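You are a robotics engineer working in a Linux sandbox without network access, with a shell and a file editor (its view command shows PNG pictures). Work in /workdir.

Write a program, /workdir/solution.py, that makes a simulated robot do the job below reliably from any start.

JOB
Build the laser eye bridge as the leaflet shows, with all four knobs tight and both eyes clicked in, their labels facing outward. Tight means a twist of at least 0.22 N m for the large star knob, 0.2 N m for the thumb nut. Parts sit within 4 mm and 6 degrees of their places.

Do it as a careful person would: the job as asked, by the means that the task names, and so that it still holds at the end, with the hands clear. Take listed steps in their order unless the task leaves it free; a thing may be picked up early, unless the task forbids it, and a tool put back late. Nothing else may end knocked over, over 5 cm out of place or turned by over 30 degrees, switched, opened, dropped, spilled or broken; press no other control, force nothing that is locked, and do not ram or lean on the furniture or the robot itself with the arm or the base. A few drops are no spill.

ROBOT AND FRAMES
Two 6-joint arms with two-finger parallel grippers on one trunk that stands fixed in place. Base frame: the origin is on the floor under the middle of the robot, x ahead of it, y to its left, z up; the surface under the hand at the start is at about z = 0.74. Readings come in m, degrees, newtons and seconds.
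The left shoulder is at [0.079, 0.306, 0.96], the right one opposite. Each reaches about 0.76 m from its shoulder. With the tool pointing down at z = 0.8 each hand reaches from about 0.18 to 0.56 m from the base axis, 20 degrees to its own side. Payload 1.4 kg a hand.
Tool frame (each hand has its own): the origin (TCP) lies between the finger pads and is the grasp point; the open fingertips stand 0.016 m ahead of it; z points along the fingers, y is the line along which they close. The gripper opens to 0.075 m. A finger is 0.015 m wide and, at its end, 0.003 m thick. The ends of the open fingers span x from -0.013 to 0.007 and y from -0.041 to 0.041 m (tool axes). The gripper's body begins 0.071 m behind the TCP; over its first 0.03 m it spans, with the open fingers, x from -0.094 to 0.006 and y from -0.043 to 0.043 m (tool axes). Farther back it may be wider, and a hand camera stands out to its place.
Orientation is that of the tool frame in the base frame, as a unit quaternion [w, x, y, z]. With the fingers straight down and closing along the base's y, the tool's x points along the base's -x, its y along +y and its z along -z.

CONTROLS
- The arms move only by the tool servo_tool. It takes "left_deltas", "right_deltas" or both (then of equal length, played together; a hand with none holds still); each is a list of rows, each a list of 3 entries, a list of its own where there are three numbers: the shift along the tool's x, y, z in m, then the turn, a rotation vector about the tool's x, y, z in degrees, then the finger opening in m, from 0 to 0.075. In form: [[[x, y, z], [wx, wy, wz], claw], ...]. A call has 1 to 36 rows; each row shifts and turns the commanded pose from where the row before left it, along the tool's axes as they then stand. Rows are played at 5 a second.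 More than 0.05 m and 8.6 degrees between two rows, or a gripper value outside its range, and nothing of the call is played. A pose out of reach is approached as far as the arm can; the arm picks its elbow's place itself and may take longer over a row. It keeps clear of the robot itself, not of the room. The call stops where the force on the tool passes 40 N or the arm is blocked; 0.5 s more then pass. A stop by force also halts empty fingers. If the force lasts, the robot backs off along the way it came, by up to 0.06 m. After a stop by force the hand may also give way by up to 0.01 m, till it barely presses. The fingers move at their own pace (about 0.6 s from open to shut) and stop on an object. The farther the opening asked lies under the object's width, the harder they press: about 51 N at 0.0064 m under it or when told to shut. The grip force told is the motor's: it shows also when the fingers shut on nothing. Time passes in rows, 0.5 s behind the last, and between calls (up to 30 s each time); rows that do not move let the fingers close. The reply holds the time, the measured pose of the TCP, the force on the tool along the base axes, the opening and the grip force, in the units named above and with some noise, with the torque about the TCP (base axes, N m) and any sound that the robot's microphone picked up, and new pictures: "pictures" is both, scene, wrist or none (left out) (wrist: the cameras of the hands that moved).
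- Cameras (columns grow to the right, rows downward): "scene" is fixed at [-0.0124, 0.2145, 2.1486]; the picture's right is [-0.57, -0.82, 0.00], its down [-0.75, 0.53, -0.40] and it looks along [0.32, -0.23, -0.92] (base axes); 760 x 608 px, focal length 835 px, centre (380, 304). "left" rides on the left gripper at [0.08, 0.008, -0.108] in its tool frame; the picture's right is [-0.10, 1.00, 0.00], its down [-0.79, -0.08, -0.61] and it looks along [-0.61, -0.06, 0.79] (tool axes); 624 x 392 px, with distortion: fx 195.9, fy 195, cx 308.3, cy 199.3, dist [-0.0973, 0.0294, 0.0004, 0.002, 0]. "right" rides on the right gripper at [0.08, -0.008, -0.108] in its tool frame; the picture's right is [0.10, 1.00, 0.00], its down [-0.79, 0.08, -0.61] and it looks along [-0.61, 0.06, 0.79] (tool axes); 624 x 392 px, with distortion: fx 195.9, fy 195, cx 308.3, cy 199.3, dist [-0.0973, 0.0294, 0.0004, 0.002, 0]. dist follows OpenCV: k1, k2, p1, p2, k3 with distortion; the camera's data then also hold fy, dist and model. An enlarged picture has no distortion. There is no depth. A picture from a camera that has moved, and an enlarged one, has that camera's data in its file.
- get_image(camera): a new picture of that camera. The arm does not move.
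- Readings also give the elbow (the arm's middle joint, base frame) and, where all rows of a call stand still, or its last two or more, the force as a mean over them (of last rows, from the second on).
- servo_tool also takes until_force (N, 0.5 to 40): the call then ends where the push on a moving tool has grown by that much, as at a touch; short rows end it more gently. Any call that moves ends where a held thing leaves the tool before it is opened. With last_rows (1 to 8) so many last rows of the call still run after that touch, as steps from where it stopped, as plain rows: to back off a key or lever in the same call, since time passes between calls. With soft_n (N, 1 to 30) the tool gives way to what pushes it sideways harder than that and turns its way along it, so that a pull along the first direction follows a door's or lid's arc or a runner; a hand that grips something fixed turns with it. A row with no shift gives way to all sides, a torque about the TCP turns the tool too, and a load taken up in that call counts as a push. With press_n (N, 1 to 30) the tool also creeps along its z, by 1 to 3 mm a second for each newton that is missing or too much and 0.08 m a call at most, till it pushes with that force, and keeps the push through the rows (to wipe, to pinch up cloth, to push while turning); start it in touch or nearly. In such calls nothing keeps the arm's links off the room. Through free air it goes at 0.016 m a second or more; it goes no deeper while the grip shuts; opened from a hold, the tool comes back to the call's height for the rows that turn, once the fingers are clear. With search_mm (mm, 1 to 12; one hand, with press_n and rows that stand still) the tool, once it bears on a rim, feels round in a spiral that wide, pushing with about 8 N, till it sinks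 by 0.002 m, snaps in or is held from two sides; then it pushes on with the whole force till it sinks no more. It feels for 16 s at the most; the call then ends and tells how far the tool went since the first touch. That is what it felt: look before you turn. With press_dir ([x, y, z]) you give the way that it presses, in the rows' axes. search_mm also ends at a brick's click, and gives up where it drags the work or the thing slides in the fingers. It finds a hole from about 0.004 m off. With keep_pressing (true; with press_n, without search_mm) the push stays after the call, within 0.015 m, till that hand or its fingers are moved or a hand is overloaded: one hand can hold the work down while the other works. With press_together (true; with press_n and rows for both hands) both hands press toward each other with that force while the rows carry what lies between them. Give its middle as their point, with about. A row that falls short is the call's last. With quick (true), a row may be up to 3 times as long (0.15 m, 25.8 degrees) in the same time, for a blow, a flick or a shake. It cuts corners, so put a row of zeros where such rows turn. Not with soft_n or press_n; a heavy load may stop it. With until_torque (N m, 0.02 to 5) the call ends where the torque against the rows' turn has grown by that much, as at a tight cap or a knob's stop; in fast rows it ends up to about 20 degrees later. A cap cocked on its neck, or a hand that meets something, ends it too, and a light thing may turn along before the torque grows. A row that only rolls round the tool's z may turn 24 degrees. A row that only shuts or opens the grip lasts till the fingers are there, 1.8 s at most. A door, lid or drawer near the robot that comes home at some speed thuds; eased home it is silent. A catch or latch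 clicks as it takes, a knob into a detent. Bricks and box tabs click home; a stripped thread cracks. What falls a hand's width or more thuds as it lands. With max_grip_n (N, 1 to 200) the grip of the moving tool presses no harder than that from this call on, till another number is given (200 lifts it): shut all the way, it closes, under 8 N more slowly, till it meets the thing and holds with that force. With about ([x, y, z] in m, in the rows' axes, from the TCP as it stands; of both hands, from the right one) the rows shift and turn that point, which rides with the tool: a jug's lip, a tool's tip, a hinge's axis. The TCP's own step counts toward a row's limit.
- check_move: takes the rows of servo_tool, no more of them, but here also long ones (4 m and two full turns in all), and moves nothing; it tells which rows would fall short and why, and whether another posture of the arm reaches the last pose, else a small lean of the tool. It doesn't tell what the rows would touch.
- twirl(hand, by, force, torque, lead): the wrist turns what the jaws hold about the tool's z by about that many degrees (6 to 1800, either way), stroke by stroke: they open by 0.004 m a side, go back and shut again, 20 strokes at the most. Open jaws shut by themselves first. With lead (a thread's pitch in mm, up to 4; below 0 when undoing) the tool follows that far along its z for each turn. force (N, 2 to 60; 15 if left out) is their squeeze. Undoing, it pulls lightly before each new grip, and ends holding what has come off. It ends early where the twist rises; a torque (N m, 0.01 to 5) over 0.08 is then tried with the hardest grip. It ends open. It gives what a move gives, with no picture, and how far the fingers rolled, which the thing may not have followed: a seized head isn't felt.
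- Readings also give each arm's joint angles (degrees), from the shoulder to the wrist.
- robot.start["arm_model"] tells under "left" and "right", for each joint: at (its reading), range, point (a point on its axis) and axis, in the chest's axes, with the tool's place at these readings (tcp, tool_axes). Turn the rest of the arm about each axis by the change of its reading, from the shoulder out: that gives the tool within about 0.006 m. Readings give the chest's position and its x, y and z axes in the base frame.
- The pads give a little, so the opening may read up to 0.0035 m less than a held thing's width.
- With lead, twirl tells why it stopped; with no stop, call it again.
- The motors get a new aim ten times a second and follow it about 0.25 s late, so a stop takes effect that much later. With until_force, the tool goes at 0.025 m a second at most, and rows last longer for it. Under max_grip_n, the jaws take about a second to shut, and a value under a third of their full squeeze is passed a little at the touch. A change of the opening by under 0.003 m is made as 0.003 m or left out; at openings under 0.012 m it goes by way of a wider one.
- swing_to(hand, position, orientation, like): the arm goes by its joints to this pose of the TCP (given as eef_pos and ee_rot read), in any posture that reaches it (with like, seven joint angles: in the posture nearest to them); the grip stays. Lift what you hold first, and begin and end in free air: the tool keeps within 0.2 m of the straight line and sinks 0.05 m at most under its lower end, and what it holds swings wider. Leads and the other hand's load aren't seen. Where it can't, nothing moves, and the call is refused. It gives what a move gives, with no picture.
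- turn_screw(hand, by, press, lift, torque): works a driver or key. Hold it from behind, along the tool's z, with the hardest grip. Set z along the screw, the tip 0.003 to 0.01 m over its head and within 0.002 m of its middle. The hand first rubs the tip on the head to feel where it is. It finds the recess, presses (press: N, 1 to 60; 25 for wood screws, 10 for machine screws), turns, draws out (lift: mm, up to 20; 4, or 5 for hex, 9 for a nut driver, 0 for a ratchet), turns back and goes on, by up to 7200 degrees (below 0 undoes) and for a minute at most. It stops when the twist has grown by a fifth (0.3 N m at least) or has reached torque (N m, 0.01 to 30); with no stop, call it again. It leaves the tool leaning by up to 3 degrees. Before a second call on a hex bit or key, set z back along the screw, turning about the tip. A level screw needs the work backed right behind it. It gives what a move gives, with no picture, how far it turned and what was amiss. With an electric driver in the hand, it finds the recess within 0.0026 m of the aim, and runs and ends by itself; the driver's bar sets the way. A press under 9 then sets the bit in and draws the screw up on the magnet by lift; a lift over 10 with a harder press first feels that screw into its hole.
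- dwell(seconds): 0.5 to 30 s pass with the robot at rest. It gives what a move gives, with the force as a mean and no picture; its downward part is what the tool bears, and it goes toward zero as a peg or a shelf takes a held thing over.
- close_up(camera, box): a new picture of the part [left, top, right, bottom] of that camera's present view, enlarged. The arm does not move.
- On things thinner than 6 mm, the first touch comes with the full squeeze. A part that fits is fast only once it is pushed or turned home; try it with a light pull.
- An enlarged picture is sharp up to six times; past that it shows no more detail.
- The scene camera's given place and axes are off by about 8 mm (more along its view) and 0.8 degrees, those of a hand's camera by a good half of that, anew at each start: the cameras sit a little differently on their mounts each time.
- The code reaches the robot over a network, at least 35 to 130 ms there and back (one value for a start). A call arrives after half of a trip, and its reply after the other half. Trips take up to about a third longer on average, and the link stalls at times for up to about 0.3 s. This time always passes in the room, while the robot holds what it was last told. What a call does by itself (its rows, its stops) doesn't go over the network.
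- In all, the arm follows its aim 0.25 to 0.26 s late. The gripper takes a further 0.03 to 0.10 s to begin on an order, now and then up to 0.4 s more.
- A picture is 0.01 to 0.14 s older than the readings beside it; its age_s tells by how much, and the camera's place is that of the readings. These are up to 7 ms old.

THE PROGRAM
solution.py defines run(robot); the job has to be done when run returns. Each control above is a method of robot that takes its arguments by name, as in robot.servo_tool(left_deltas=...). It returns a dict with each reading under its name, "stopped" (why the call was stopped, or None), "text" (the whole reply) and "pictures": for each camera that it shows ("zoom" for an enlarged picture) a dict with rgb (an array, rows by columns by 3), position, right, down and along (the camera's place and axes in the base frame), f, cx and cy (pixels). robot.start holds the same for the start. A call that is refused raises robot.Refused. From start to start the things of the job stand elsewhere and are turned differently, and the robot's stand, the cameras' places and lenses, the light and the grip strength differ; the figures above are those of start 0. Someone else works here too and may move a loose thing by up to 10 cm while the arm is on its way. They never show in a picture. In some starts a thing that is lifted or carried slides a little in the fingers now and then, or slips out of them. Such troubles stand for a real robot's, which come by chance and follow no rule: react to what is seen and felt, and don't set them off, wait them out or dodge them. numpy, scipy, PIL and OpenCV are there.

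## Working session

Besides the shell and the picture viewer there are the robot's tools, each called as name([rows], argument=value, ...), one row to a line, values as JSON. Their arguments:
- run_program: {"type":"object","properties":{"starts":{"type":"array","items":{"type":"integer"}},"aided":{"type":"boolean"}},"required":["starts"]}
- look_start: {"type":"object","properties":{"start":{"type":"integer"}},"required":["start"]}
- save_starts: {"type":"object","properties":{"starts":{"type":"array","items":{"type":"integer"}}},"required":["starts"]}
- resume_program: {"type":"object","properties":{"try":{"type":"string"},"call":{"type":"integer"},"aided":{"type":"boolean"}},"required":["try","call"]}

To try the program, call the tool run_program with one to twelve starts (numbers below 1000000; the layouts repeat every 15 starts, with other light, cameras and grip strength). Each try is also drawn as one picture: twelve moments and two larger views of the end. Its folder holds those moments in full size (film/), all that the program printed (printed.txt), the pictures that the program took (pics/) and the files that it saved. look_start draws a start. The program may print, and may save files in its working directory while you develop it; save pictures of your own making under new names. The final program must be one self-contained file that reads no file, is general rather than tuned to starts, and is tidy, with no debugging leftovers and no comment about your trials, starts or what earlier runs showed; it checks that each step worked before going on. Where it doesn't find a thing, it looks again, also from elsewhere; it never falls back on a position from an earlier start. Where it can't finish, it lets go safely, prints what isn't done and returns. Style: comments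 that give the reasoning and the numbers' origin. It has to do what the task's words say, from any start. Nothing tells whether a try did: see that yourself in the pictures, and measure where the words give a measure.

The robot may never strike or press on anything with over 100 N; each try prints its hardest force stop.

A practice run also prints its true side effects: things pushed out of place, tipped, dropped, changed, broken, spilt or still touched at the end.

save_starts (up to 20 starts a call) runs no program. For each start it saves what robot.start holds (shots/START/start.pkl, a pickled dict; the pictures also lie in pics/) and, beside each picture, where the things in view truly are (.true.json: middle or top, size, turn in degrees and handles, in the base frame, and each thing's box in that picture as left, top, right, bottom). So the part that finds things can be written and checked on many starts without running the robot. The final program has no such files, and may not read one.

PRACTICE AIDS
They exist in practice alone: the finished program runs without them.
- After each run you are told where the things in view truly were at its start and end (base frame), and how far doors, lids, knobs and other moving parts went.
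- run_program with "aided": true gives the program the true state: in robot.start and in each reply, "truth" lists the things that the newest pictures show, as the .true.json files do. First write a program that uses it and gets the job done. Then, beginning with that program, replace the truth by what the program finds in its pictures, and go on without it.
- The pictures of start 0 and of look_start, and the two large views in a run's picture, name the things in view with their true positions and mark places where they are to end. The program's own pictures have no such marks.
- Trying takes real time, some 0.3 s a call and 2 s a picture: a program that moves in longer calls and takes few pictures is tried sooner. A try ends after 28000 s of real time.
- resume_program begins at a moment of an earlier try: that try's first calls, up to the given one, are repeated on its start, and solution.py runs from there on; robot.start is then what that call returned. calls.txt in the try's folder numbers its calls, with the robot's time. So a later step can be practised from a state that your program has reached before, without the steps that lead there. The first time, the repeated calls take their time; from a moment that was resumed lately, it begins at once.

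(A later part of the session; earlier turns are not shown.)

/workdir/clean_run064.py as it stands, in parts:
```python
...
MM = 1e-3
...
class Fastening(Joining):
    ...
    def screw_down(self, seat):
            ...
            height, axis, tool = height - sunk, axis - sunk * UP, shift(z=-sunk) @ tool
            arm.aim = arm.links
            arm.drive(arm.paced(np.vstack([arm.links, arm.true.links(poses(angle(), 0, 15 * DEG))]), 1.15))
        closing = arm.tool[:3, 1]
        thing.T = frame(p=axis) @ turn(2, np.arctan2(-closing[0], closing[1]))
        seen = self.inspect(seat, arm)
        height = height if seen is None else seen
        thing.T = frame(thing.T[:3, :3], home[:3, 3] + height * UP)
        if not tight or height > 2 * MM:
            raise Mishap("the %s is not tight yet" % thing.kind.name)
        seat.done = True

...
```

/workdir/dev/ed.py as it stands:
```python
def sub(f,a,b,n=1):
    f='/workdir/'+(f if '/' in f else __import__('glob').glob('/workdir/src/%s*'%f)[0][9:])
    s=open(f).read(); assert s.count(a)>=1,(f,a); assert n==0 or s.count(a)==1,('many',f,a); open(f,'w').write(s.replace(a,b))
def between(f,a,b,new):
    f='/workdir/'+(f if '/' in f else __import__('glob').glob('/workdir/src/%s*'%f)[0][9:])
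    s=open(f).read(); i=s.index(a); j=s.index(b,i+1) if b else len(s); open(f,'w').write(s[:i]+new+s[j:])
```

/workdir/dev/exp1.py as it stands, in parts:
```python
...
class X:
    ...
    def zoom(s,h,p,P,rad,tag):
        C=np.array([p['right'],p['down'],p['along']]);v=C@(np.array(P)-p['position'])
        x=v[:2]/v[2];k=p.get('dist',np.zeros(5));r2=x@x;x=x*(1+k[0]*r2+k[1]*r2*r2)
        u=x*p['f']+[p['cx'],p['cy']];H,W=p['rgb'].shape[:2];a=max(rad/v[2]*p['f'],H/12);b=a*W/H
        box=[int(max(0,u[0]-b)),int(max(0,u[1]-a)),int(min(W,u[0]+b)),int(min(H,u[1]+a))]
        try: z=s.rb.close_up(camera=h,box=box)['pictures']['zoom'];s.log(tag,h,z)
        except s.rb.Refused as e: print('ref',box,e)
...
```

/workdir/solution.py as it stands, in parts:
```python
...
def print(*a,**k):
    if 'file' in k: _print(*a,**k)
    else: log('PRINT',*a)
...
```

```bash
cd /workdir && python - <<'E'
exec(open('/workdir/dev/ed.py').read())
sub('80','''        if not tight or height > 2 * MM:
''','''        if not tight or height > 3 * MM:        # the job allows 4 mm, and a picture is good to about 1
''')
E
python dev/build.py; awk 'length>120' solution.py; python -m pyflakes solution.py 2>/dev/null; diff clean_run064.py solution.py; cp solution.py clean_run069.py; rm -rf src_run069; cp -r src src_run069; df -h /workdir | tail -1
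```

```text
unused []
2933 lines
1827,1828c1827
<         # The part that is on its way here, the part that was left here, and the pose that it is to have.
<         self.offered, self.thing, self.home = None, None, None
---
>         self.thing, self.home = None, None      # the part that was left here, and the pose that it is to have
2368c2367,2369
<         if found.quality < FOUND - 0.2:          # bright metal and threads show their edges poorly
---
>         # Bright metal and threads show their edges poorly. Fewer than 40 confirmed points, as when the
>         # view is along the bar, are matched just as well by stray edges.
>         if found.quality < FOUND - 0.2 or found.quality * found.support < 40:
2442c2443
<     def caught(self, arm, seat):
---
>     def caught(self, arm, seat, home):
2449c2450
<                 home = self.measure(arm, seat, np.eye(4))
---
>                 home = self.measure(arm, seat, np.eye(4), home)
2480c2481
<             home = self.offer(arm, seat, copy, home)
---
>             reached = self.offer(arm, seat, copy, home)
2482c2483
<             if self.caught(arm, seat):          # a thread can take at the first touch
---
>             if self.caught(arm, seat, home):    # a thread can take at the first touch
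2485,2486c2486,2487
<         if home is None:
<             return self.caught(arm, seat)
---
>         if reached is None:
>             return self.caught(arm, seat, home)
2488c2489
<         if self.caught(arm, seat):
---
>         if self.caught(arm, seat, reached):
2541c2542,2543
<         """Gauges a part from where the arm stands, and if that shows nothing, from elsewhere."""
---
>         """Gauges a part from where the arm stands, and if that shows nothing, from elsewhere. So too if
>         a knob seems to be off its thread, since taking up one that is on it could lift the bridge."""
2548c2550
<             if height is not None:
---
>             if height is not None and not (seat.screwed and height > seat.proud):
2553,2554c2555
<         thing = arm.held
<         seat.offered, seat.home = thing, T
---
>         thing, seat.home = arm.held, T
2556c2557
<         seat.thing, seat.offered = thing, None
---
>         seat.thing = thing
2564c2565,2569
<         self.accept(seat, arm)
---
>         if seat.screwed:                # the pull has shown that it is on its thread, of which it takes 1 or 2 mm
>             thing.T, thing.loose = frame(thing.T[:3, :3], T[:3, 3] + (seat.depth - 1.5 * MM) * UP), False
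>             self.rise(arm)
>         else:
>             self.accept(seat, arm)
2654c2659
<         if not tight or height > 2 * MM:
---
>         if not tight or height > 3 * MM:        # the job allows 4 mm, and a picture is good to about 1
2744c2749
<         self.fumbles = 0
---
>         self.fumbles, self.fumbled = 0, None                    # mishaps with one grasp, and the part that had the last
2771c2776
<         elif seat.offered in self.bench.lost:
---
>         elif self.fumbled in self.bench.lost:
2784,2786c2789,2792
<         """A part that has left the hand right over its seat may have dropped onto it."""
<         thing, seat.offered = seat.offered, None
<         if length(thing.T[:3, 3] - seat.home[:3, 3]) < seat.depth + 0.025:
---
>         """A part that has left the hand right over its seat may have dropped onto it, or be held by its thread."""
>         thing, self.fumbled = self.fumbled, None
>         awaited = thing.kind is seat.kind and thing.sure and seat.home is not None
>         if awaited and length(thing.T[:3, 3] - seat.home[:3, 3]) < seat.depth + 0.025:
2789c2795
<             seat.thing = thing
---
>             seat.thing, thing.T = thing, frame(seat.home[:3, :3], thing.T[:3, 3])
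2874a2881
>             self.fumbled = arm.held or self.fumbled
/dev/vda        252G   29G   53G  36% /
```

run_program(starts=[165,166,167,168,169,170,171,172,173,174,175,176])

```text
start 165: the program ran to its end; ended at 2213 s after 1329 calls; force stops 0; side effects: none; picture: runs/069_start165/film.png
truly, at the start (base frame, m): cross bar middle [0.665, -0.28, 0.754], turned -100.0 degrees; bridge post middle [0.63, 0.22, 0.823], turned -90.0 degrees; height spacer middle [0.45, 0.337, 0.749], turned -55.0 degrees; sensor hanger middle [0.31, -0.345, 0.769], turned -74.0 degrees; bridge post middle [0.63, 0.16, 0.823], turned -90.0 degrees; height spacer middle [0.31, 0.256, 0.749], turned -21.0 degrees; sensor hanger middle [0.319, -0.466, 0.769], turned -38.0 degrees; reflector strip middle [0.45, -0.437, 0.748], turned -104.0 degrees; large star knob middle [0.672, 0.023, 0.753], turned 63.0 degrees; thumb nut middle [0.553, 0.244, 0.753], turned -95.0 degrees; laser eye middle [0.558, -0.557, 0.748], turned -10.0 degrees; large star knob middle [0.461, 0.251, 0.753], turned 108.0 degrees; thumb nut middle [0.309, 0.096, 0.753], turned -121.0 degrees; laser eye middle [0.414, -0.272, 0.748], turned -101.0 degrees
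truly, at the end (base frame, m): cross bar middle [0.505, -0.101, 0.893], turned -90.0 degrees; bridge post middle [0.505, -0.225, 0.827], turned -91.0 degrees; height spacer middle [0.505, 0.024, 0.87], turned -143.0 degrees; sensor hanger middle [0.493, -0.055, 0.87], turned -90.0 degrees; bridge post middle [0.505, 0.025, 0.827], turned -92.0 degrees; height spacer middle [0.505, -0.226, 0.87], turned -80.0 degrees; sensor hanger middle [0.494, -0.145, 0.87], turned -90.0 degrees; reflector strip middle [0.483, -0.1, 0.756], turned -90.0 degrees; large star knob middle [0.505, 0.025, 0.908], turned 49.0 degrees; thumb nut middle [0.505, -0.056, 0.912], turned -123.0 degrees; laser eye middle [0.482, -0.055, 0.87], turned -90.0 degrees; large star knob middle [0.505, -0.225, 0.908], turned 61.0 degrees; thumb nut middle [0.505, -0.146, 0.912], turned 170.0 degrees; laser eye middle [0.482, -0.145, 0.87], turned -89.0 degrees
The bridge is built: all four knobs are tight and both eyes are clicked in.

start 166: the program ran to its end; ended at 2407 s after 1468 calls; force stops 0; side effects: none; picture: runs/069_start166/film.png
truly, at the start (base frame, m): cross bar middle [0.523, -0.354, 0.754], turned -1.0 degrees; bridge post middle [0.63, 0.32, 0.823], turned -90.0 degrees; height spacer middle [0.587, 0.391, 0.749], turned -44.0 degrees; sensor hanger middle [0.442, -0.227, 0.769], turned -179.0 degrees; bridge post middle [0.63, 0.26, 0.823], turned -90.0 degrees; height spacer middle [0.734, 0.27, 0.749], turned 52.0 degrees; sensor hanger middle [0.353, -0.022, 0.769], turned 118.0 degrees; reflector strip middle [0.713, -0.452, 0.748], turned -174.0 degrees; large star knob middle [0.425, -0.02, 0.753], turned -99.0 degrees; thumb nut middle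 [0.434, 0.263, 0.753], turned -108.0 degrees; laser eye middle [0.36, -0.243, 0.748], turned 156.0 degrees; large star knob middle [0.349, 0.432, 0.753], turned -78.0 degrees; thumb nut middle [0.581, 0.16, 0.753], turned -92.0 degrees; laser eye middle [0.598, -0.122, 0.748], turned 33.0 degrees
truly, at the end (base frame, m): cross bar middle [0.504, 0.0, 0.893], turned 90.0 degrees; bridge post middle [0.505, -0.125, 0.827], turned -91.0 degrees; height spacer middle [0.504, -0.125, 0.87], turned -111.0 degrees; sensor hanger middle [0.493, 0.045, 0.87], turned -90.0 degrees; bridge post middle [0.505, 0.125, 0.827], turned -91.0 degrees; height spacer middle [0.504, 0.124, 0.87], turned 18.0 degrees; sensor hanger middle [0.493, -0.044, 0.87], turned -90.0 degrees; reflector strip middle [0.483, 0.0, 0.756], turned -90.0 degrees; large star knob middle [0.505, -0.125, 0.908], turned -64.0 degrees; thumb nut middle [0.504, 0.045, 0.912], turned 171.0 degrees; laser eye middle [0.481, -0.044, 0.87], turned -90.0 degrees; large star knob middle [0.505, 0.125, 0.908], turned -63.0 degrees; thumb nut middle [0.504, -0.045, 0.912], turned -68.0 degrees; laser eye middle [0.481, 0.045, 0.87], turned -91.0 degrees
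Step not done, as the cross bar does not go into its seat; trying again.
The bridge is built: all four knobs are tight and both eyes are clicked in.

start 167: the program ran to its end; ended at 2212 s after 1299 calls; force stops 0; side effects: none; picture: runs/069_start167/film.png
truly, at the start (base frame, m): cross bar middle [0.675, -0.198, 0.754], turned 86.0 degrees; bridge post middle [0.63, 0.32, 0.823], turned -90.0 degrees; height spacer middle [0.357, 0.082, 0.749], turned -174.0 degrees; sensor hanger middle [0.536, -0.247, 0.769], turned -32.0 degrees; bridge post middle [0.63, 0.26, 0.823], turned -90.0 degrees; height spacer middle [0.604, 0.416, 0.749], turned 30.0 degrees; sensor hanger middle [0.564, -0.13, 0.769], turned 123.0 degrees; reflector strip middle [0.389, -0.473, 0.748], turned 136.0 degrees; large star knob middle [0.486, 0.276, 0.753], turned -149.0 degrees; thumb nut middle [0.432, 0.082, 0.753], turned 0.0 degrees; laser eye middle [0.237, -0.171, 0.748], turned 25.0 degrees; large star knob middle [0.535, 0.358, 0.753], turned -169.0 degrees; thumb nut middle [0.562, 0.231, 0.753], turned 74.0 degrees; laser eye middle [0.356, -0.147, 0.748], turned 157.0 degrees
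truly, at the end (base frame, m): cross bar middle [0.505, -0.001, 0.893], turned 90.0 degrees; bridge post middle [0.505, -0.125, 0.827], turned -91.0 degrees; height spacer middle [0.505, -0.125, 0.87], turned 138.0 degrees; sensor hanger middle [0.493, -0.047, 0.87], turned -90.0 degrees; bridge post middle [0.505, 0.125, 0.827], turned -92.0 degrees; height spacer middle [0.505, 0.125, 0.87], turned 8.0 degrees; sensor hanger middle [0.493, 0.045, 0.87], turned -90.0 degrees; reflector strip middle [0.483, 0.0, 0.756], turned -90.0 degrees; large star knob middle [0.505, 0.125, 0.908], turned 179.0 degrees; thumb nut middle [0.505, 0.044, 0.912], turned 5.0 degrees; laser eye middle [0.482, -0.047, 0.87], turned -90.0 degrees; large star knob middle [0.505, -0.125, 0.908], turned 130.0 degrees; thumb nut middle [0.505, -0.046, 0.912], turned 77.0 degrees; laser eye middle [0.482, 0.045, 0.87], turned -90.0 degrees
The bridge is built: all four knobs are tight and both eyes are clicked in.

start 168: the program ran to its end; ended at 2411 s after 1445 calls; force stops 0; side effects: none; picture: runs/069_start168/film.png
truly, at the start (base frame, m): cross bar middle [0.628, -0.046, 0.754], turned 86.0 degrees; bridge post middle [0.63, 0.37, 0.823], turned -90.0 degrees; height spacer middle [0.396, 0.048, 0.749], turned 169.0 degrees; sensor hanger middle [0.735, -0.189, 0.769], turned 142.0 degrees; bridge post middle [0.63, 0.31, 0.823], turned -90.0 degrees; height spacer middle [0.531, 0.45, 0.749], turned -49.0 degrees; sensor hanger middle [0.421, -0.384, 0.769], turned 2.0 degrees; reflector strip middle [0.52, -0.203, 0.748], turned 162.0 degrees; large star knob middle [0.438, 0.19, 0.753], turned 134.0 degrees; thumb nut middle [0.373, 0.35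, 0.753], turned -90.0 degrees; laser eye middle [0.622, -0.456, 0.748], turned -18.0 degrees; large star knob middle [0.607, 0.185, 0.753], turned 132.0 degrees; thumb nut middle [0.372, 0.395, 0.753], turned 167.0 degrees; laser eye middle [0.516, -0.415, 0.748], turned 144.0 degrees
truly, at the end (base frame, m): cross bar middle [0.505, 0.049, 0.893], turned 90.0 degrees; bridge post middle [0.505, -0.075, 0.827], turned -91.0 degrees; height spacer middle [0.506, -0.075, 0.87], turned 151.0 degrees; sensor hanger middle [0.493, 0.094, 0.87], turned -90.0 degrees; bridge post middle [0.505, 0.175, 0.827], turned -91.0 degrees; height spacer middle [0.504, 0.174, 0.87], turned 118.0 degrees; sensor hanger middle [0.494, 0.005, 0.87], turned -90.0 degrees; reflector strip middle [0.482, 0.05, 0.756], turned -90.0 degrees; large star knob middle [0.505, -0.075, 0.908], turned 102.0 degrees; thumb nut middle [0.505, 0.004, 0.912], turned -67.0 degrees; laser eye middle [0.482, 0.094, 0.87], turned -90.0 degrees; large star knob middle [0.505, 0.175, 0.908], turned 130.0 degrees; thumb nut middle [0.505, 0.094, 0.912], turned -178.0 degrees; laser eye middle [0.482, 0.005, 0.87], turned -90.0 degrees
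Step not done, as the star knob does not go into its seat; trying again.
The bridge is built: all four knobs are tight and both eyes are clicked in.

start 169: the program ran to its end; ended at 2596 s after 1496 calls; force stops 0; side effects: none; picture: runs/069_start169/film.png
truly, at the start (base frame, m): cross bar middle [0.616, -0.102, 0.754], turned 83.0 degrees; bridge post middle [0.63, 0.32, 0.823], turned -90.0 degrees; height spacer middle [0.563, 0.277, 0.749], turned 45.0 degrees; sensor hanger middle [0.419, -0.14, 0.769], turned -75.0 degrees; bridge post middle [0.63, 0.26, 0.823], turned -90.0 degrees; height spacer middle [0.564, 0.164, 0.749], turned 34.0 degrees; sensor hanger middle [0.432, -0.324, 0.769], turned -168.0 degrees; reflector strip middle [0.328, -0.421, 0.748], turned -14.0 degrees; large star knob middle [0.339, 0.06, 0.753], turned -18.0 degrees; thumb nut middle [0.471, 0.47, 0.753], turned -156.0 degrees; laser eye middle [0.582, -0.392, 0.748], turned -98.0 degrees; large star knob middle [0.567, 0.081, 0.753], turned 12.0 degrees; thumb nut middle [0.398, 0.384, 0.753], turned 160.0 degrees; laser eye middle [0.704, -0.262, 0.748], turned 173.0 degrees
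truly, at the end (base frame, m): cross bar middle [0.506, -0.001, 0.893], turned 90.0 degrees; bridge post middle [0.505, -0.125, 0.827], turned -91.0 degrees; height spacer middle [0.506, -0.125, 0.87], turned -7.0 degrees; sensor hanger middle [0.494, 0.045, 0.87], turned -90.0 degrees; bridge post middle [0.505, 0.125, 0.827], turned -91.0 degrees; height spacer middle [0.505, 0.125, 0.87], turned -7.0 degrees; sensor hanger middle [0.494, -0.045, 0.87], turned -90.0 degrees; reflector strip middle [0.483, 0.0, 0.756], turned 90.0 degrees; large star knob middle [0.505, -0.125, 0.908], turned -67.0 degrees; thumb nut middle [0.506, -0.046, 0.912], turned 176.0 degrees; laser eye middle [0.483, -0.045, 0.87], turned -90.0 degrees; large star knob middle [0.505, 0.125, 0.908], turned 7.0 degrees; thumb nut middle [0.506, 0.044, 0.912], turned 175.0 degrees; laser eye middle [0.483, 0.045, 0.87], turned -90.0 degrees
Step not done, as the right hand did not get there (it fell short of its aim); trying again.
Step not done, as the laser eye has slid in the fingers; trying again.
The bridge is built: all four knobs are tight and both eyes are clicked in.

start 170: the program ran to its end; ended at 2349 s after 1341 calls; force stops 0; side effects: none; picture: runs/069_start170/film.png
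truly, at the start (base frame, m): cross bar middle [0.619, -0.218, 0.754], turned -67.0 degrees; bridge post middle [0.63, 0.42, 0.823], turned -90.0 degrees; height spacer middle [0.574, 0.131, 0.749], turned -69.0 degrees; sensor hanger middle [0.583, -0.406, 0.769], turned -148.0 degrees; bridge post middle [0.63, 0.36, 0.823], turned -90.0 degrees; height spacer middle [0.276, 0.366, 0.749], turned 129.0 degrees; sensor hanger middle [0.262, 0.053, 0.769], turned 70.0 degrees; reflector strip middle [0.436, -0.24, 0.748], turned 176.0 degrees; large star knob middle [0.583, 0.275, 0.753], turned 101.0 degrees; thumb nut middle [0.624, 0.223, 0.753], turned 16.0 degrees; laser eye middle [0.342, -0.061, 0.748], turned 79.0 degrees; large star knob middle [0.418, 0.556, 0.753], turned -55.0 degrees; thumb nut middle [0.555, 0.34, 0.753], turned -128.0 degrees; laser eye middle [0.395, -0.173, 0.748], turned -107.0 degrees
truly, at the end (base frame, m): cross bar middle [0.506, 0.1, 0.893], turned -90.0 degrees; bridge post middle [0.505, 0.225, 0.827], turned -90.0 degrees; height spacer middle [0.505, -0.025, 0.87], turned -105.0 degrees; sensor hanger middle [0.494, 0.054, 0.87], turned -90.0 degrees; bridge post middle [0.505, -0.025, 0.827], turned 179.0 degrees; height spacer middle [0.505, 0.225, 0.87], turned -1.0 degrees; sensor hanger middle [0.494, 0.145, 0.87], turned -90.0 degrees; reflector strip middle [0.483, 0.1, 0.756], turned 90.0 degrees; large star knob middle [0.505, -0.025, 0.908], turned 103.0 degrees; thumb nut middle [0.506, 0.145, 0.912], turned 18.0 degrees; laser eye middle [0.483, 0.054, 0.87], turned -90.0 degrees; large star knob middle [0.505, 0.225, 0.908], turned -95.0 degrees; thumb nut middle [0.506, 0.055, 0.912], turned -175.0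 degrees; laser eye middle [0.483, 0.145, 0.87], turned -91.0 degrees
The bridge is built: all four knobs are tight and both eyes are clicked in.

start 171: the program ran to its end; ended at 2401 s after 1418 calls; force stops 0; side effects: none; picture: runs/069_start171/film.png
truly, at the start (base frame, m): cross bar middle [0.619, -0.233, 0.754], turned -87.0 degrees; bridge post middle [0.63, 0.27, 0.823], turned -90.0 degrees; height spacer middle [0.408, -0.043, 0.749], turned 44.0 degrees; sensor hanger middle [0.756, -0.32, 0.769], turned -125.0 degrees; bridge post middle [0.63, 0.21, 0.823], turned -90.0 degrees; height spacer middle [0.672, 0.084, 0.749], turned 17.0 degrees; sensor hanger middle [0.362, -0.464, 0.769], turned -42.0 degrees; reflector strip middle [0.675, -0.447, 0.748], turned -81.0 degrees; large star knob middle [0.436, 0.423, 0.753], turned 68.0 degrees; thumb nut middle [0.283, 0.147, 0.753], turned 177.0 degrees; laser eye middle [0.47, -0.495, 0.748], turned 70.0 degrees; large star knob middle [0.597, 0.076, 0.753], turned 16.0 degrees; thumb nut middle [0.551, 0.28, 0.753], turned -154.0 degrees; laser eye middle [0.545, -0.31, 0.748], turned -12.0 degrees
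truly, at the end (base frame, m): cross bar middle [0.505, -0.051, 0.893], turned -90.0 degrees; bridge post middle [0.505, -0.175, 0.827], turned -91.0 degrees; height spacer middle [0.506, -0.175, 0.87], turned 27.0 degrees; sensor hanger middle [0.493, -0.005, 0.87], turned -90.0 degrees; bridge post middle [0.505, 0.075, 0.827], turned -91.0 degrees; height spacer middle [0.504, 0.075, 0.87], turned -8.0 degrees; sensor hanger middle [0.494, -0.096, 0.87], turned -90.0 degrees; reflector strip middle [0.483, -0.05, 0.756], turned 90.0 degrees; large star knob middle [0.505, -0.175, 0.908], turned -70.0 degrees; thumb nut middle [0.505, -0.096, 0.912], turned 124.0 degrees; laser eye middle [0.482, -0.096, 0.87], turned -90.0 degrees; large star knob middle [0.505, 0.075, 0.908], turned 44.0 degrees; thumb nut middle [0.505, -0.006, 0.912], turned 173.0 degrees; laser eye middle [0.482, -0.005, 0.87], turned -90.0 degrees
Step not done, as the right hand did not get there (stopped in row 4 (right hand): the held thing left the tool; the commanded pose is now the measured one); trying again.
Step not done, as the right hand did not get there (stopped in row 8 (right hand): the held thing left the tool; the commanded pose is now the measured one); trying again.
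The bridge is built: all four knobs are tight and both eyes are clicked in.

start 172: the program ran to its end; ended at 2393 s after 1389 calls; force stops 0; side effects: none; picture: runs/069_start172/film.png
truly, at the start (base frame, m): cross bar middle [0.626, -0.08, 0.754], turned 75.0 degrees; bridge post middle [0.63, 0.27, 0.823], turned -90.0 degrees; height spacer middle [0.552, 0.299, 0.749], turned -128.0 degrees; sensor hanger middle [0.442, -0.122, 0.769], turned -86.0 degrees; bridge post middle [0.63, 0.21, 0.823], turned -90.0 degrees; height spacer middle [0.343, 0.282, 0.749], turned -56.0 degrees; sensor hanger middle [0.602, -0.322, 0.769], turned -30.0 degrees; reflector strip middle [0.338, -0.34, 0.748], turned 55.0 degrees; large star knob middle [0.419, 0.047, 0.753], turned 86.0 degrees; thumb nut middle [0.627, 0.343, 0.753], turned -20.0 degrees; laser eye middle [0.371, -0.228, 0.748], turned 122.0 degrees; large star knob middle [0.421, 0.218, 0.753], turned 2.0 degrees; thumb nut middle [0.476, 0.34, 0.753], turned 88.0 degrees; laser eye middle [0.534, -0.424, 0.748], turned 47.0 degrees
truly, at the end (base frame, m): cross bar middle [0.505, -0.051, 0.893], turned 90.0 degrees; bridge post middle [0.505, -0.175, 0.827], turned -91.0 degrees; height spacer middle [0.504, 0.074, 0.87], turned -160.0 degrees; sensor hanger middle [0.494, -0.096, 0.87], turned -90.0 degrees; bridge post middle [0.505, 0.075, 0.827], turned -91.0 degrees; height spacer middle [0.505, -0.175, 0.87], turned -88.0 degrees; sensor hanger middle [0.493, -0.005, 0.87], turned -90.0 degrees; reflector strip middle [0.483, -0.05, 0.756], turned -90.0 degrees; large star knob middle [0.505, -0.175, 0.908], turned 100.0 degrees; thumb nut middle [0.505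, -0.096, 0.912], turned -30.0 degrees; laser eye middle [0.482, -0.096, 0.87], turned -90.0 degrees; large star knob middle [0.505, 0.075, 0.908], turned 54.0 degrees; thumb nut middle [0.505, -0.006, 0.912], turned -4.0 degrees; laser eye middle [0.482, -0.005, 0.87], turned -90.0 degrees
Step not done, as the reflector strip does not sit in its place; trying again.
The bridge is built: all four knobs are tight and both eyes are clicked in.

start 173: the program ran to its end; ended at 2549 s after 1479 calls; force stops 0; side effects: none; picture: runs/069_start173/film.png
truly, at the start (base frame, m): cross bar middle [0.345, 0.086, 0.754], turned -84.0 degrees; bridge post middle [0.63, 0.42, 0.823], turned -90.0 degrees; height spacer middle [0.564, 0.223, 0.749], turned 147.0 degrees; sensor hanger middle [0.489, -0.425, 0.769], turned -51.0 degrees; bridge post middle [0.63, 0.36, 0.823], turned -90.0 degrees; height spacer middle [0.679, 0.275, 0.749], turned 72.0 degrees; sensor hanger middle [0.455, -0.103, 0.769], turned -22.0 degrees; reflector strip middle [0.443, -0.286, 0.748], turned 69.0 degrees; large star knob middle [0.426, 0.11, 0.753], turned -17.0 degrees; thumb nut middle [0.525, 0.43, 0.753], turned -111.0 degrees; laser eye middle [0.762, -0.323, 0.748], turned -75.0 degrees; large star knob middle [0.579, 0.173, 0.753], turned 83.0 degrees; thumb nut middle [0.741, 0.272, 0.753], turned 42.0 degrees; laser eye middle [0.556, -0.092, 0.748], turned -113.0 degrees
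truly, at the end (base frame, m): cross bar middle [0.505, 0.1, 0.893], turned -90.0 degrees; bridge post middle [0.505, 0.225, 0.827], turned -91.0 degrees; height spacer middle [0.505, 0.225, 0.87], turned 151.0 degrees; sensor hanger middle [0.494, 0.145, 0.87], turned -90.0 degrees; bridge post middle [0.505, -0.025, 0.827], turned 179.0 degrees; height spacer middle [0.505, -0.026, 0.87], turned 72.0 degrees; sensor hanger middle [0.494, 0.054, 0.87], turned -90.0 degrees; reflector strip middle [0.483, 0.1, 0.756], turned 90.0 degrees; large star knob middle [0.505, -0.025, 0.908], turned -4.0 degrees; thumb nut middle [0.506, 0.055, 0.912], turned -173.0 degrees; laser eye middle [0.482, 0.145, 0.87], turned -90.0 degrees; large star knob middle [0.505, 0.225, 0.908], turned 141.0 degrees; thumb nut middle [0.505, 0.145, 0.912], turned 8.0 degrees; laser eye middle [0.483, 0.054, 0.87], turned -90.0 degrees
Step not done, as the hanger has slid in the fingers; trying again.
Step not done, as the right hand did not get there (stopped in row 5 (right hand): the held thing left the tool; the commanded pose is now the measured one); trying again.
Step not done, as the left hand did not get there (stopped in row 6 (left hand): the held thing left the tool; the commanded pose is now the measured one); trying again.
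Step not done, as the right hand did not get there (it fell short of its aim); trying again.
The bridge is built: all four knobs are tight and both eyes are clicked in.

start 174: the program ran to its end; ended at 2282 s after 1373 calls; force stops 0; side effects: none; picture: runs/069_start174/film.png
truly, at the start (base frame, m): cross bar middle [0.662, -0.242, 0.754], turned 3.0 degrees; bridge post middle [0.63, 0.42, 0.823], turned -90.0 degrees; height spacer middle [0.599, 0.532, 0.749], turned 154.0 degrees; sensor hanger middle [0.422, -0.265, 0.769], turned -178.0 degrees; bridge post middle [0.63, 0.36, 0.823], turned -90.0 degrees; height spacer middle [0.251, 0.452, 0.749], turned 88.0 degrees; sensor hanger middle [0.585, -0.342, 0.769], turned 93.0 degrees; reflector strip middle [0.405, -0.138, 0.748], turned 153.0 degrees; large star knob middle [0.594, 0.244, 0.753], turned 141.0 degrees; thumb nut middle [0.382, 0.141, 0.753], turned 107.0 degrees; laser eye middle [0.562, -0.103, 0.748], turned -9.0 degrees; large star knob middle [0.566, 0.144, 0.753], turned -147.0 degrees; thumb nut middle [0.442, 0.299, 0.753], turned -46.0 degrees; laser eye middle [0.405, 0.016, 0.748], turned -127.0 degrees
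truly, at the end (base frame, m): cross bar middle [0.505, 0.099, 0.893], turned 90.0 degrees; bridge post middle [0.505, 0.225, 0.827], turned -91.0 degrees; height spacer middle [0.505, -0.024, 0.87], turned 93.0 degrees; sensor hanger middle [0.493, 0.055, 0.87], turned -90.0 degrees; bridge post middle [0.505, -0.025, 0.827], turned 179.0 degrees; height spacer middle [0.505, 0.224, 0.87], turned -67.0 degrees; sensor hanger middle [0.493, 0.144, 0.87], turned -90.0 degrees; reflector strip middle [0.483, 0.1, 0.756], turned 90.0 degrees; large star knob middle [0.505, 0.225, 0.908], turned 141.0 degrees; thumb nut middle [0.505, 0.144, 0.912], turned 179.0 degrees; laser eye middle [0.482, 0.144, 0.87], turned -90.0 degrees; large star knob middle [0.505, -0.025, 0.908], turned 149.0 degrees; thumb nut middle [0.504, 0.054, 0.912], turned -5.0 degrees; laser eye middle [0.481, 0.055, 0.87], turned -90.0 degrees
The bridge is built: all four knobs are tight and both eyes are clicked in.

start 175: the program ran to its end; ended at 2408 s after 1334 calls; force stops 0; side effects: none; picture: runs/069_start175/film.png
truly, at the start (base frame, m): cross bar middle [0.698, -0.297, 0.754], turned -106.0 degrees; bridge post middle [0.63, 0.42, 0.823], turned -90.0 degrees; height spacer middle [0.545, 0.503, 0.749], turned -38.0 degrees; sensor hanger middle [0.416, 0.013, 0.769], turned 172.0 degrees; bridge post middle [0.63, 0.36, 0.823], turned -90.0 degrees; height spacer middle [0.597, 0.114, 0.749], turned 66.0 degrees; sensor hanger middle [0.477, -0.179, 0.769], turned -65.0 degrees; reflector strip middle [0.559, -0.338, 0.748], turned 56.0 degrees; large star knob middle [0.474, 0.361, 0.753], turned -66.0 degrees; thumb nut middle [0.357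, 0.172, 0.753], turned -75.0 degrees; laser eye middle [0.38, -0.106, 0.748], turned -136.0 degrees; large star knob middle [0.66, 0.498, 0.753], turned 24.0 degrees; thumb nut middle [0.595, 0.215, 0.753], turned -179.0 degrees; laser eye middle [0.227, -0.124, 0.748], turned -179.0 degrees
truly, at the end (base frame, m): cross bar middle [0.505, 0.1, 0.893], turned -90.0 degrees; bridge post middle [0.505, 0.225, 0.827], turned -91.0 degrees; height spacer middle [0.506, -0.025, 0.87], turned -104.0 degrees; sensor hanger middle [0.494, 0.146, 0.87], turned -90.0 degrees; bridge post middle [0.505, -0.025, 0.827], turned 179.0 degrees; height spacer middle [0.505, 0.225, 0.87], turned 46.0 degrees; sensor hanger middle [0.494, 0.055, 0.87], turned -90.0 degrees; reflector strip middle [0.483, 0.1, 0.756], turned 90.0 degrees; large star knob middle [0.505, -0.025, 0.908], turned -74.0 degrees; thumb nut middle [0.505, 0.055, 0.912], turned -111.0 degrees; laser eye middle [0.482, 0.146, 0.87], turned -90.0 degrees; large star knob middle [0.505, 0.225, 0.908], turned 9.0 degrees; thumb nut middle [0.505, 0.145, 0.912], turned -173.0 degrees; laser eye middle [0.482, 0.055, 0.87], turned -90.0 degrees
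Step not done, as the cross bar has slid in the fingers; trying again.
The bridge is built: all four knobs are tight and both eyes are clicked in.

start 176: the program ran to its end; ended at 2502 s after 1415 calls; force stops 0; side effects: none; picture: runs/069_start176/film.png
truly, at the start (base frame, m): cross bar middle [0.662, -0.182, 0.754], turned -81.0 degrees; bridge post middle [0.63, 0.27, 0.823], turned -90.0 degrees; height spacer middle [0.562, 0.029, 0.749], turned 51.0 degrees; sensor hanger middle [0.571, -0.185, 0.769], turned 23.0 degrees; bridge post middle [0.63, 0.21, 0.823], turned -90.0 degrees; height spacer middle [0.418, 0.07, 0.749], turned -70.0 degrees; sensor hanger middle [0.517, -0.393, 0.769], turned 111.0 degrees; reflector strip middle [0.406, -0.328, 0.748], turned -33.0 degrees; large star knob middle [0.598, 0.103, 0.753], turned -12.0 degrees; thumb nut middle [0.459, 0.302, 0.753], turned 159.0 degrees; laser eye middle [0.406, -0.083, 0.748], turned -105.0 degrees; large star knob middle [0.66, 0.107, 0.753], turned 33.0 degrees; thumb nut middle [0.351, 0.088, 0.753], turned -41.0 degrees; laser eye middle [0.54, -0.278, 0.748], turned 123.0 degrees
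truly, at the end (base frame, m): cross bar middle [0.505, -0.051, 0.893], turned -90.0 degrees; bridge post middle [0.505, -0.175, 0.827], turned -91.0 degrees; height spacer middle [0.504, 0.075, 0.87], turned 57.0 degrees; sensor hanger middle [0.494, -0.006, 0.87], turned -90.0 degrees; bridge post middle [0.505, 0.075, 0.827], turned -91.0 degrees; height spacer middle [0.506, -0.175, 0.87], turned -76.0 degrees; sensor hanger middle [0.494, -0.095, 0.87], turned -90.0 degrees; reflector strip middle [0.483, -0.05, 0.756], turned 90.0 degrees; large star knob middle [0.505, -0.175, 0.908], turned 170.0 degrees; thumb nut middle [0.505, -0.006, 0.912], turned 178.0 degrees; laser eye middle [0.482, -0.095, 0.87], turned -90.0 degrees; large star knob middle [0.505, 0.075, 0.908], turned 17.0 degrees; thumb nut middle [0.505, -0.096, 0.912], turned -69.0 degrees; laser eye middle [0.482, -0.006, 0.87], turned -91.0 degrees
The bridge is built: all four knobs are tight and both eyes are clicked in.
```

```bash
cd /workdir; ls runs/069_start176/film; ls runs/069_start176/pics | tail -8; python -c "
from PIL import Image;import glob
for f in sorted(glob.glob('runs/069_start176/film/*.png'))[-3:]: print(f,Image.open(f).size)"; cmp solution.py clean_run069.py && echo same; grep -n "open(\|truth\|pickle\|import " solution.py | head -20; grep -n -i "start [0-9]\|trial\|earlier run\|debug" solution.py | head; sed -n 1,40p solution.py
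```

```text
00_0s.png
01_88s.png
02_224s.png
03_408s.png
04_617s.png
05_928s.png
06_1210s.png
07_1695s.png
08_1888s.png
09_2174s.png
10_2306s.png
11_2502s.png
892_zoom.json
892_zoom.png
893_zoom.json
893_zoom.png
902_zoom.json
902_zoom.png
903_zoom.json
903_zoom.png
runs/069_start176/film/09_2174s.png (640, 400)
runs/069_start176/film/10_2306s.png (640, 400)
runs/069_start176/film/11_2502s.png (640, 400)
same
16:import itertools
17:from collections import namedtuple
19:import cv2
20:import numpy as np
21:from scipy.optimize import least_squares
22:from scipy.spatial import ConvexHull
23:from scipy.spatial.transform import Rotation
"""Builds the laser eye bridge that the leaflet shows.

The arms are soft and read their own pose a few degrees wrong, while the parts fit within a
millimetre. So the program works by sight:

1. Each hand looks at its own fingers and at the screwed-down base from several sides. That gives
   the errors of its joints and of its camera's mount.
2. The loose parts are found by colour and measured by laying their outlines on enlarged pictures.
3. For each step of the leaflet a planner picks arm and grasp. Where no single grasp reaches from the
   part to its place, the part is set down on the way and taken anew.
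4. Above its place the held part and the place are measured in the same picture, lined up, and
   joined. Each step is checked before the next begins.

Lengths are in metres and angles in radians, except where a table says millimetres or degrees.
"""
import itertools
from collections import namedtuple

import cv2
import numpy as np
from scipy.optimize import least_squares
from scipy.spatial import ConvexHull
from scipy.spatial.transform import Rotation

MM = 1e-3
DEG = np.pi / 180
TABLE = 0.74                    # the table's top, from the task
UP = np.array([0., 0., 1.])


class Mishap(Exception):
    """Something did not go as planned; the step can be tried again."""


class GiveUp(Exception):
    """The job cannot be finished."""


# ----------------------------------------------------------------------------------------------
# Poses: 4 x 4 matrices, or stacks of them
```

View /workdir/runs/069_start176/film.png

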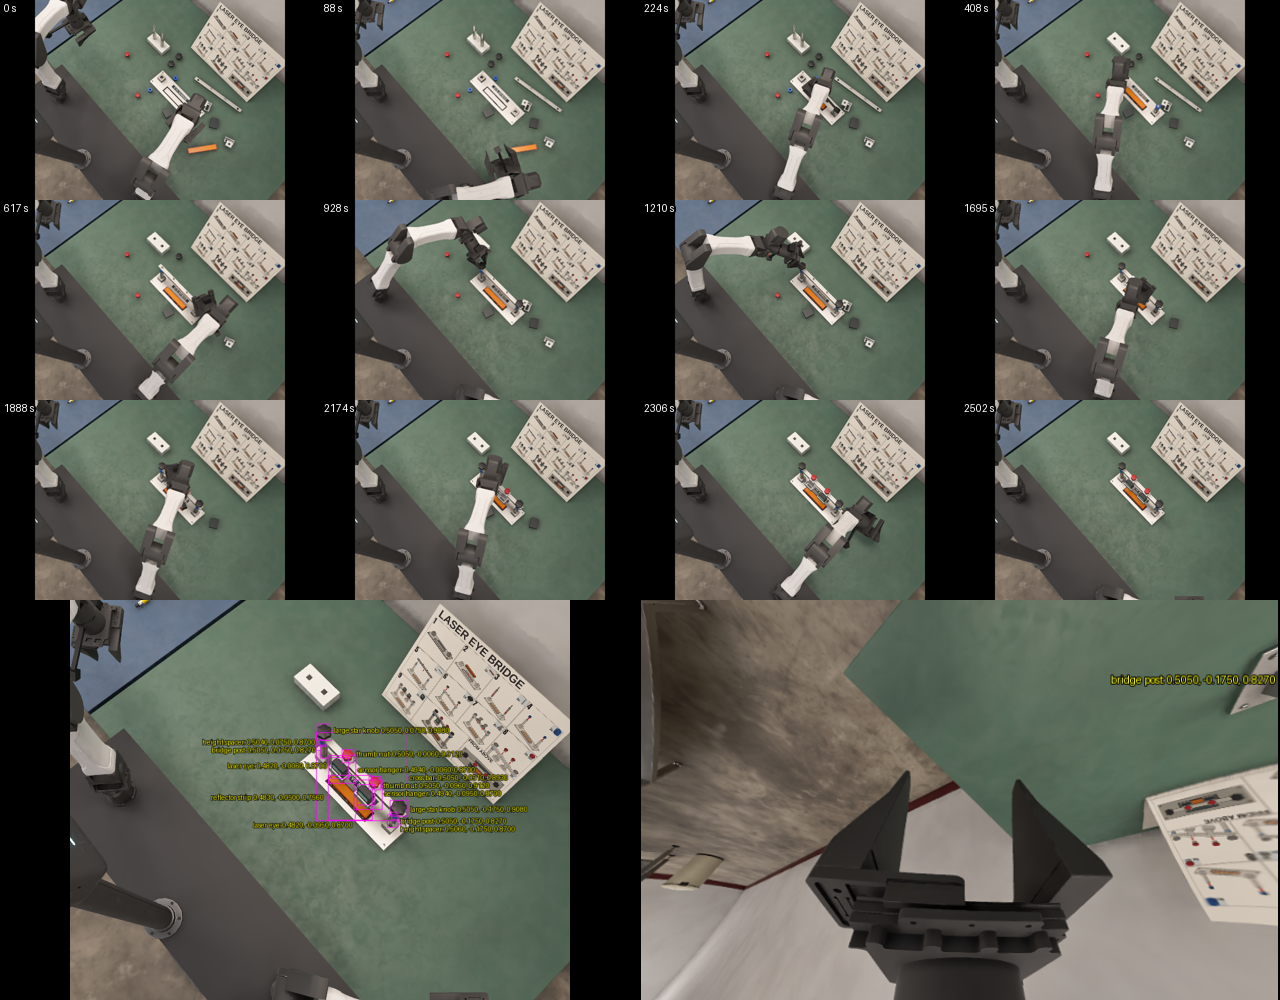

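```bash
cd /workdir && python - <<'E'
from PIL import Image,ImageDraw
import glob,os
W,H=400,252
im=Image.new('RGB',(4*W,3*H))
for i,s in enumerate(range(165,177)):
    fs=sorted(glob.glob(f'runs/069_start{s}/pics/*zoom.png'),key=lambda f:int(os.path.basename(f).split('_')[0]))
    p=Image.open(fs[-4]).convert('RGB').rotate(180).point(lambda v:255*(v/255)**.7);p.thumbnail((W,H))
    ImageDraw.Draw(p).text((3,3),str(s),fill=(255,255,0));im.paste(p,((i%4)*W,(i//4)*H))
im.save('v.png')
E
```

```text
(no output)
```

View /workdir/v.png

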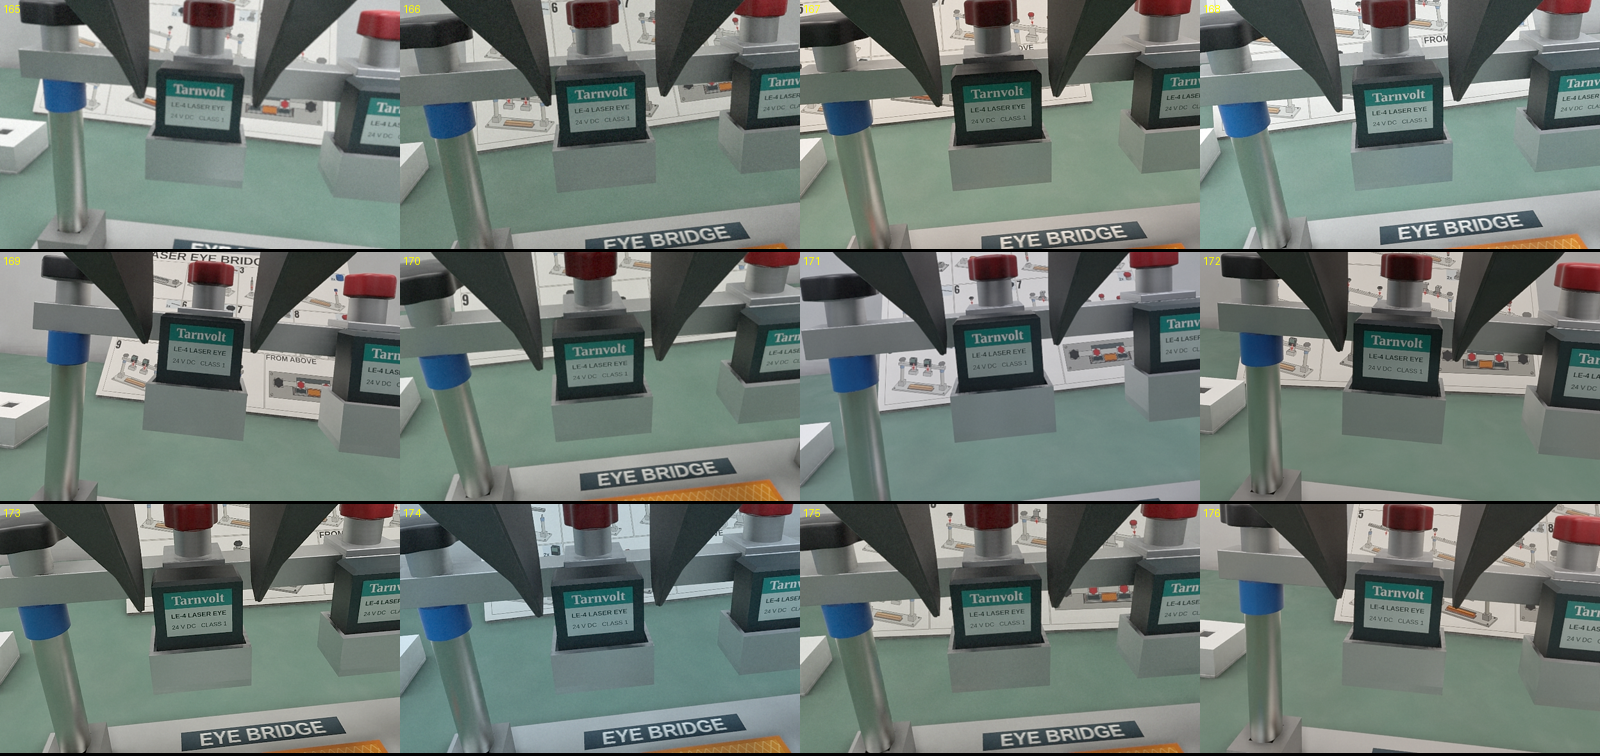

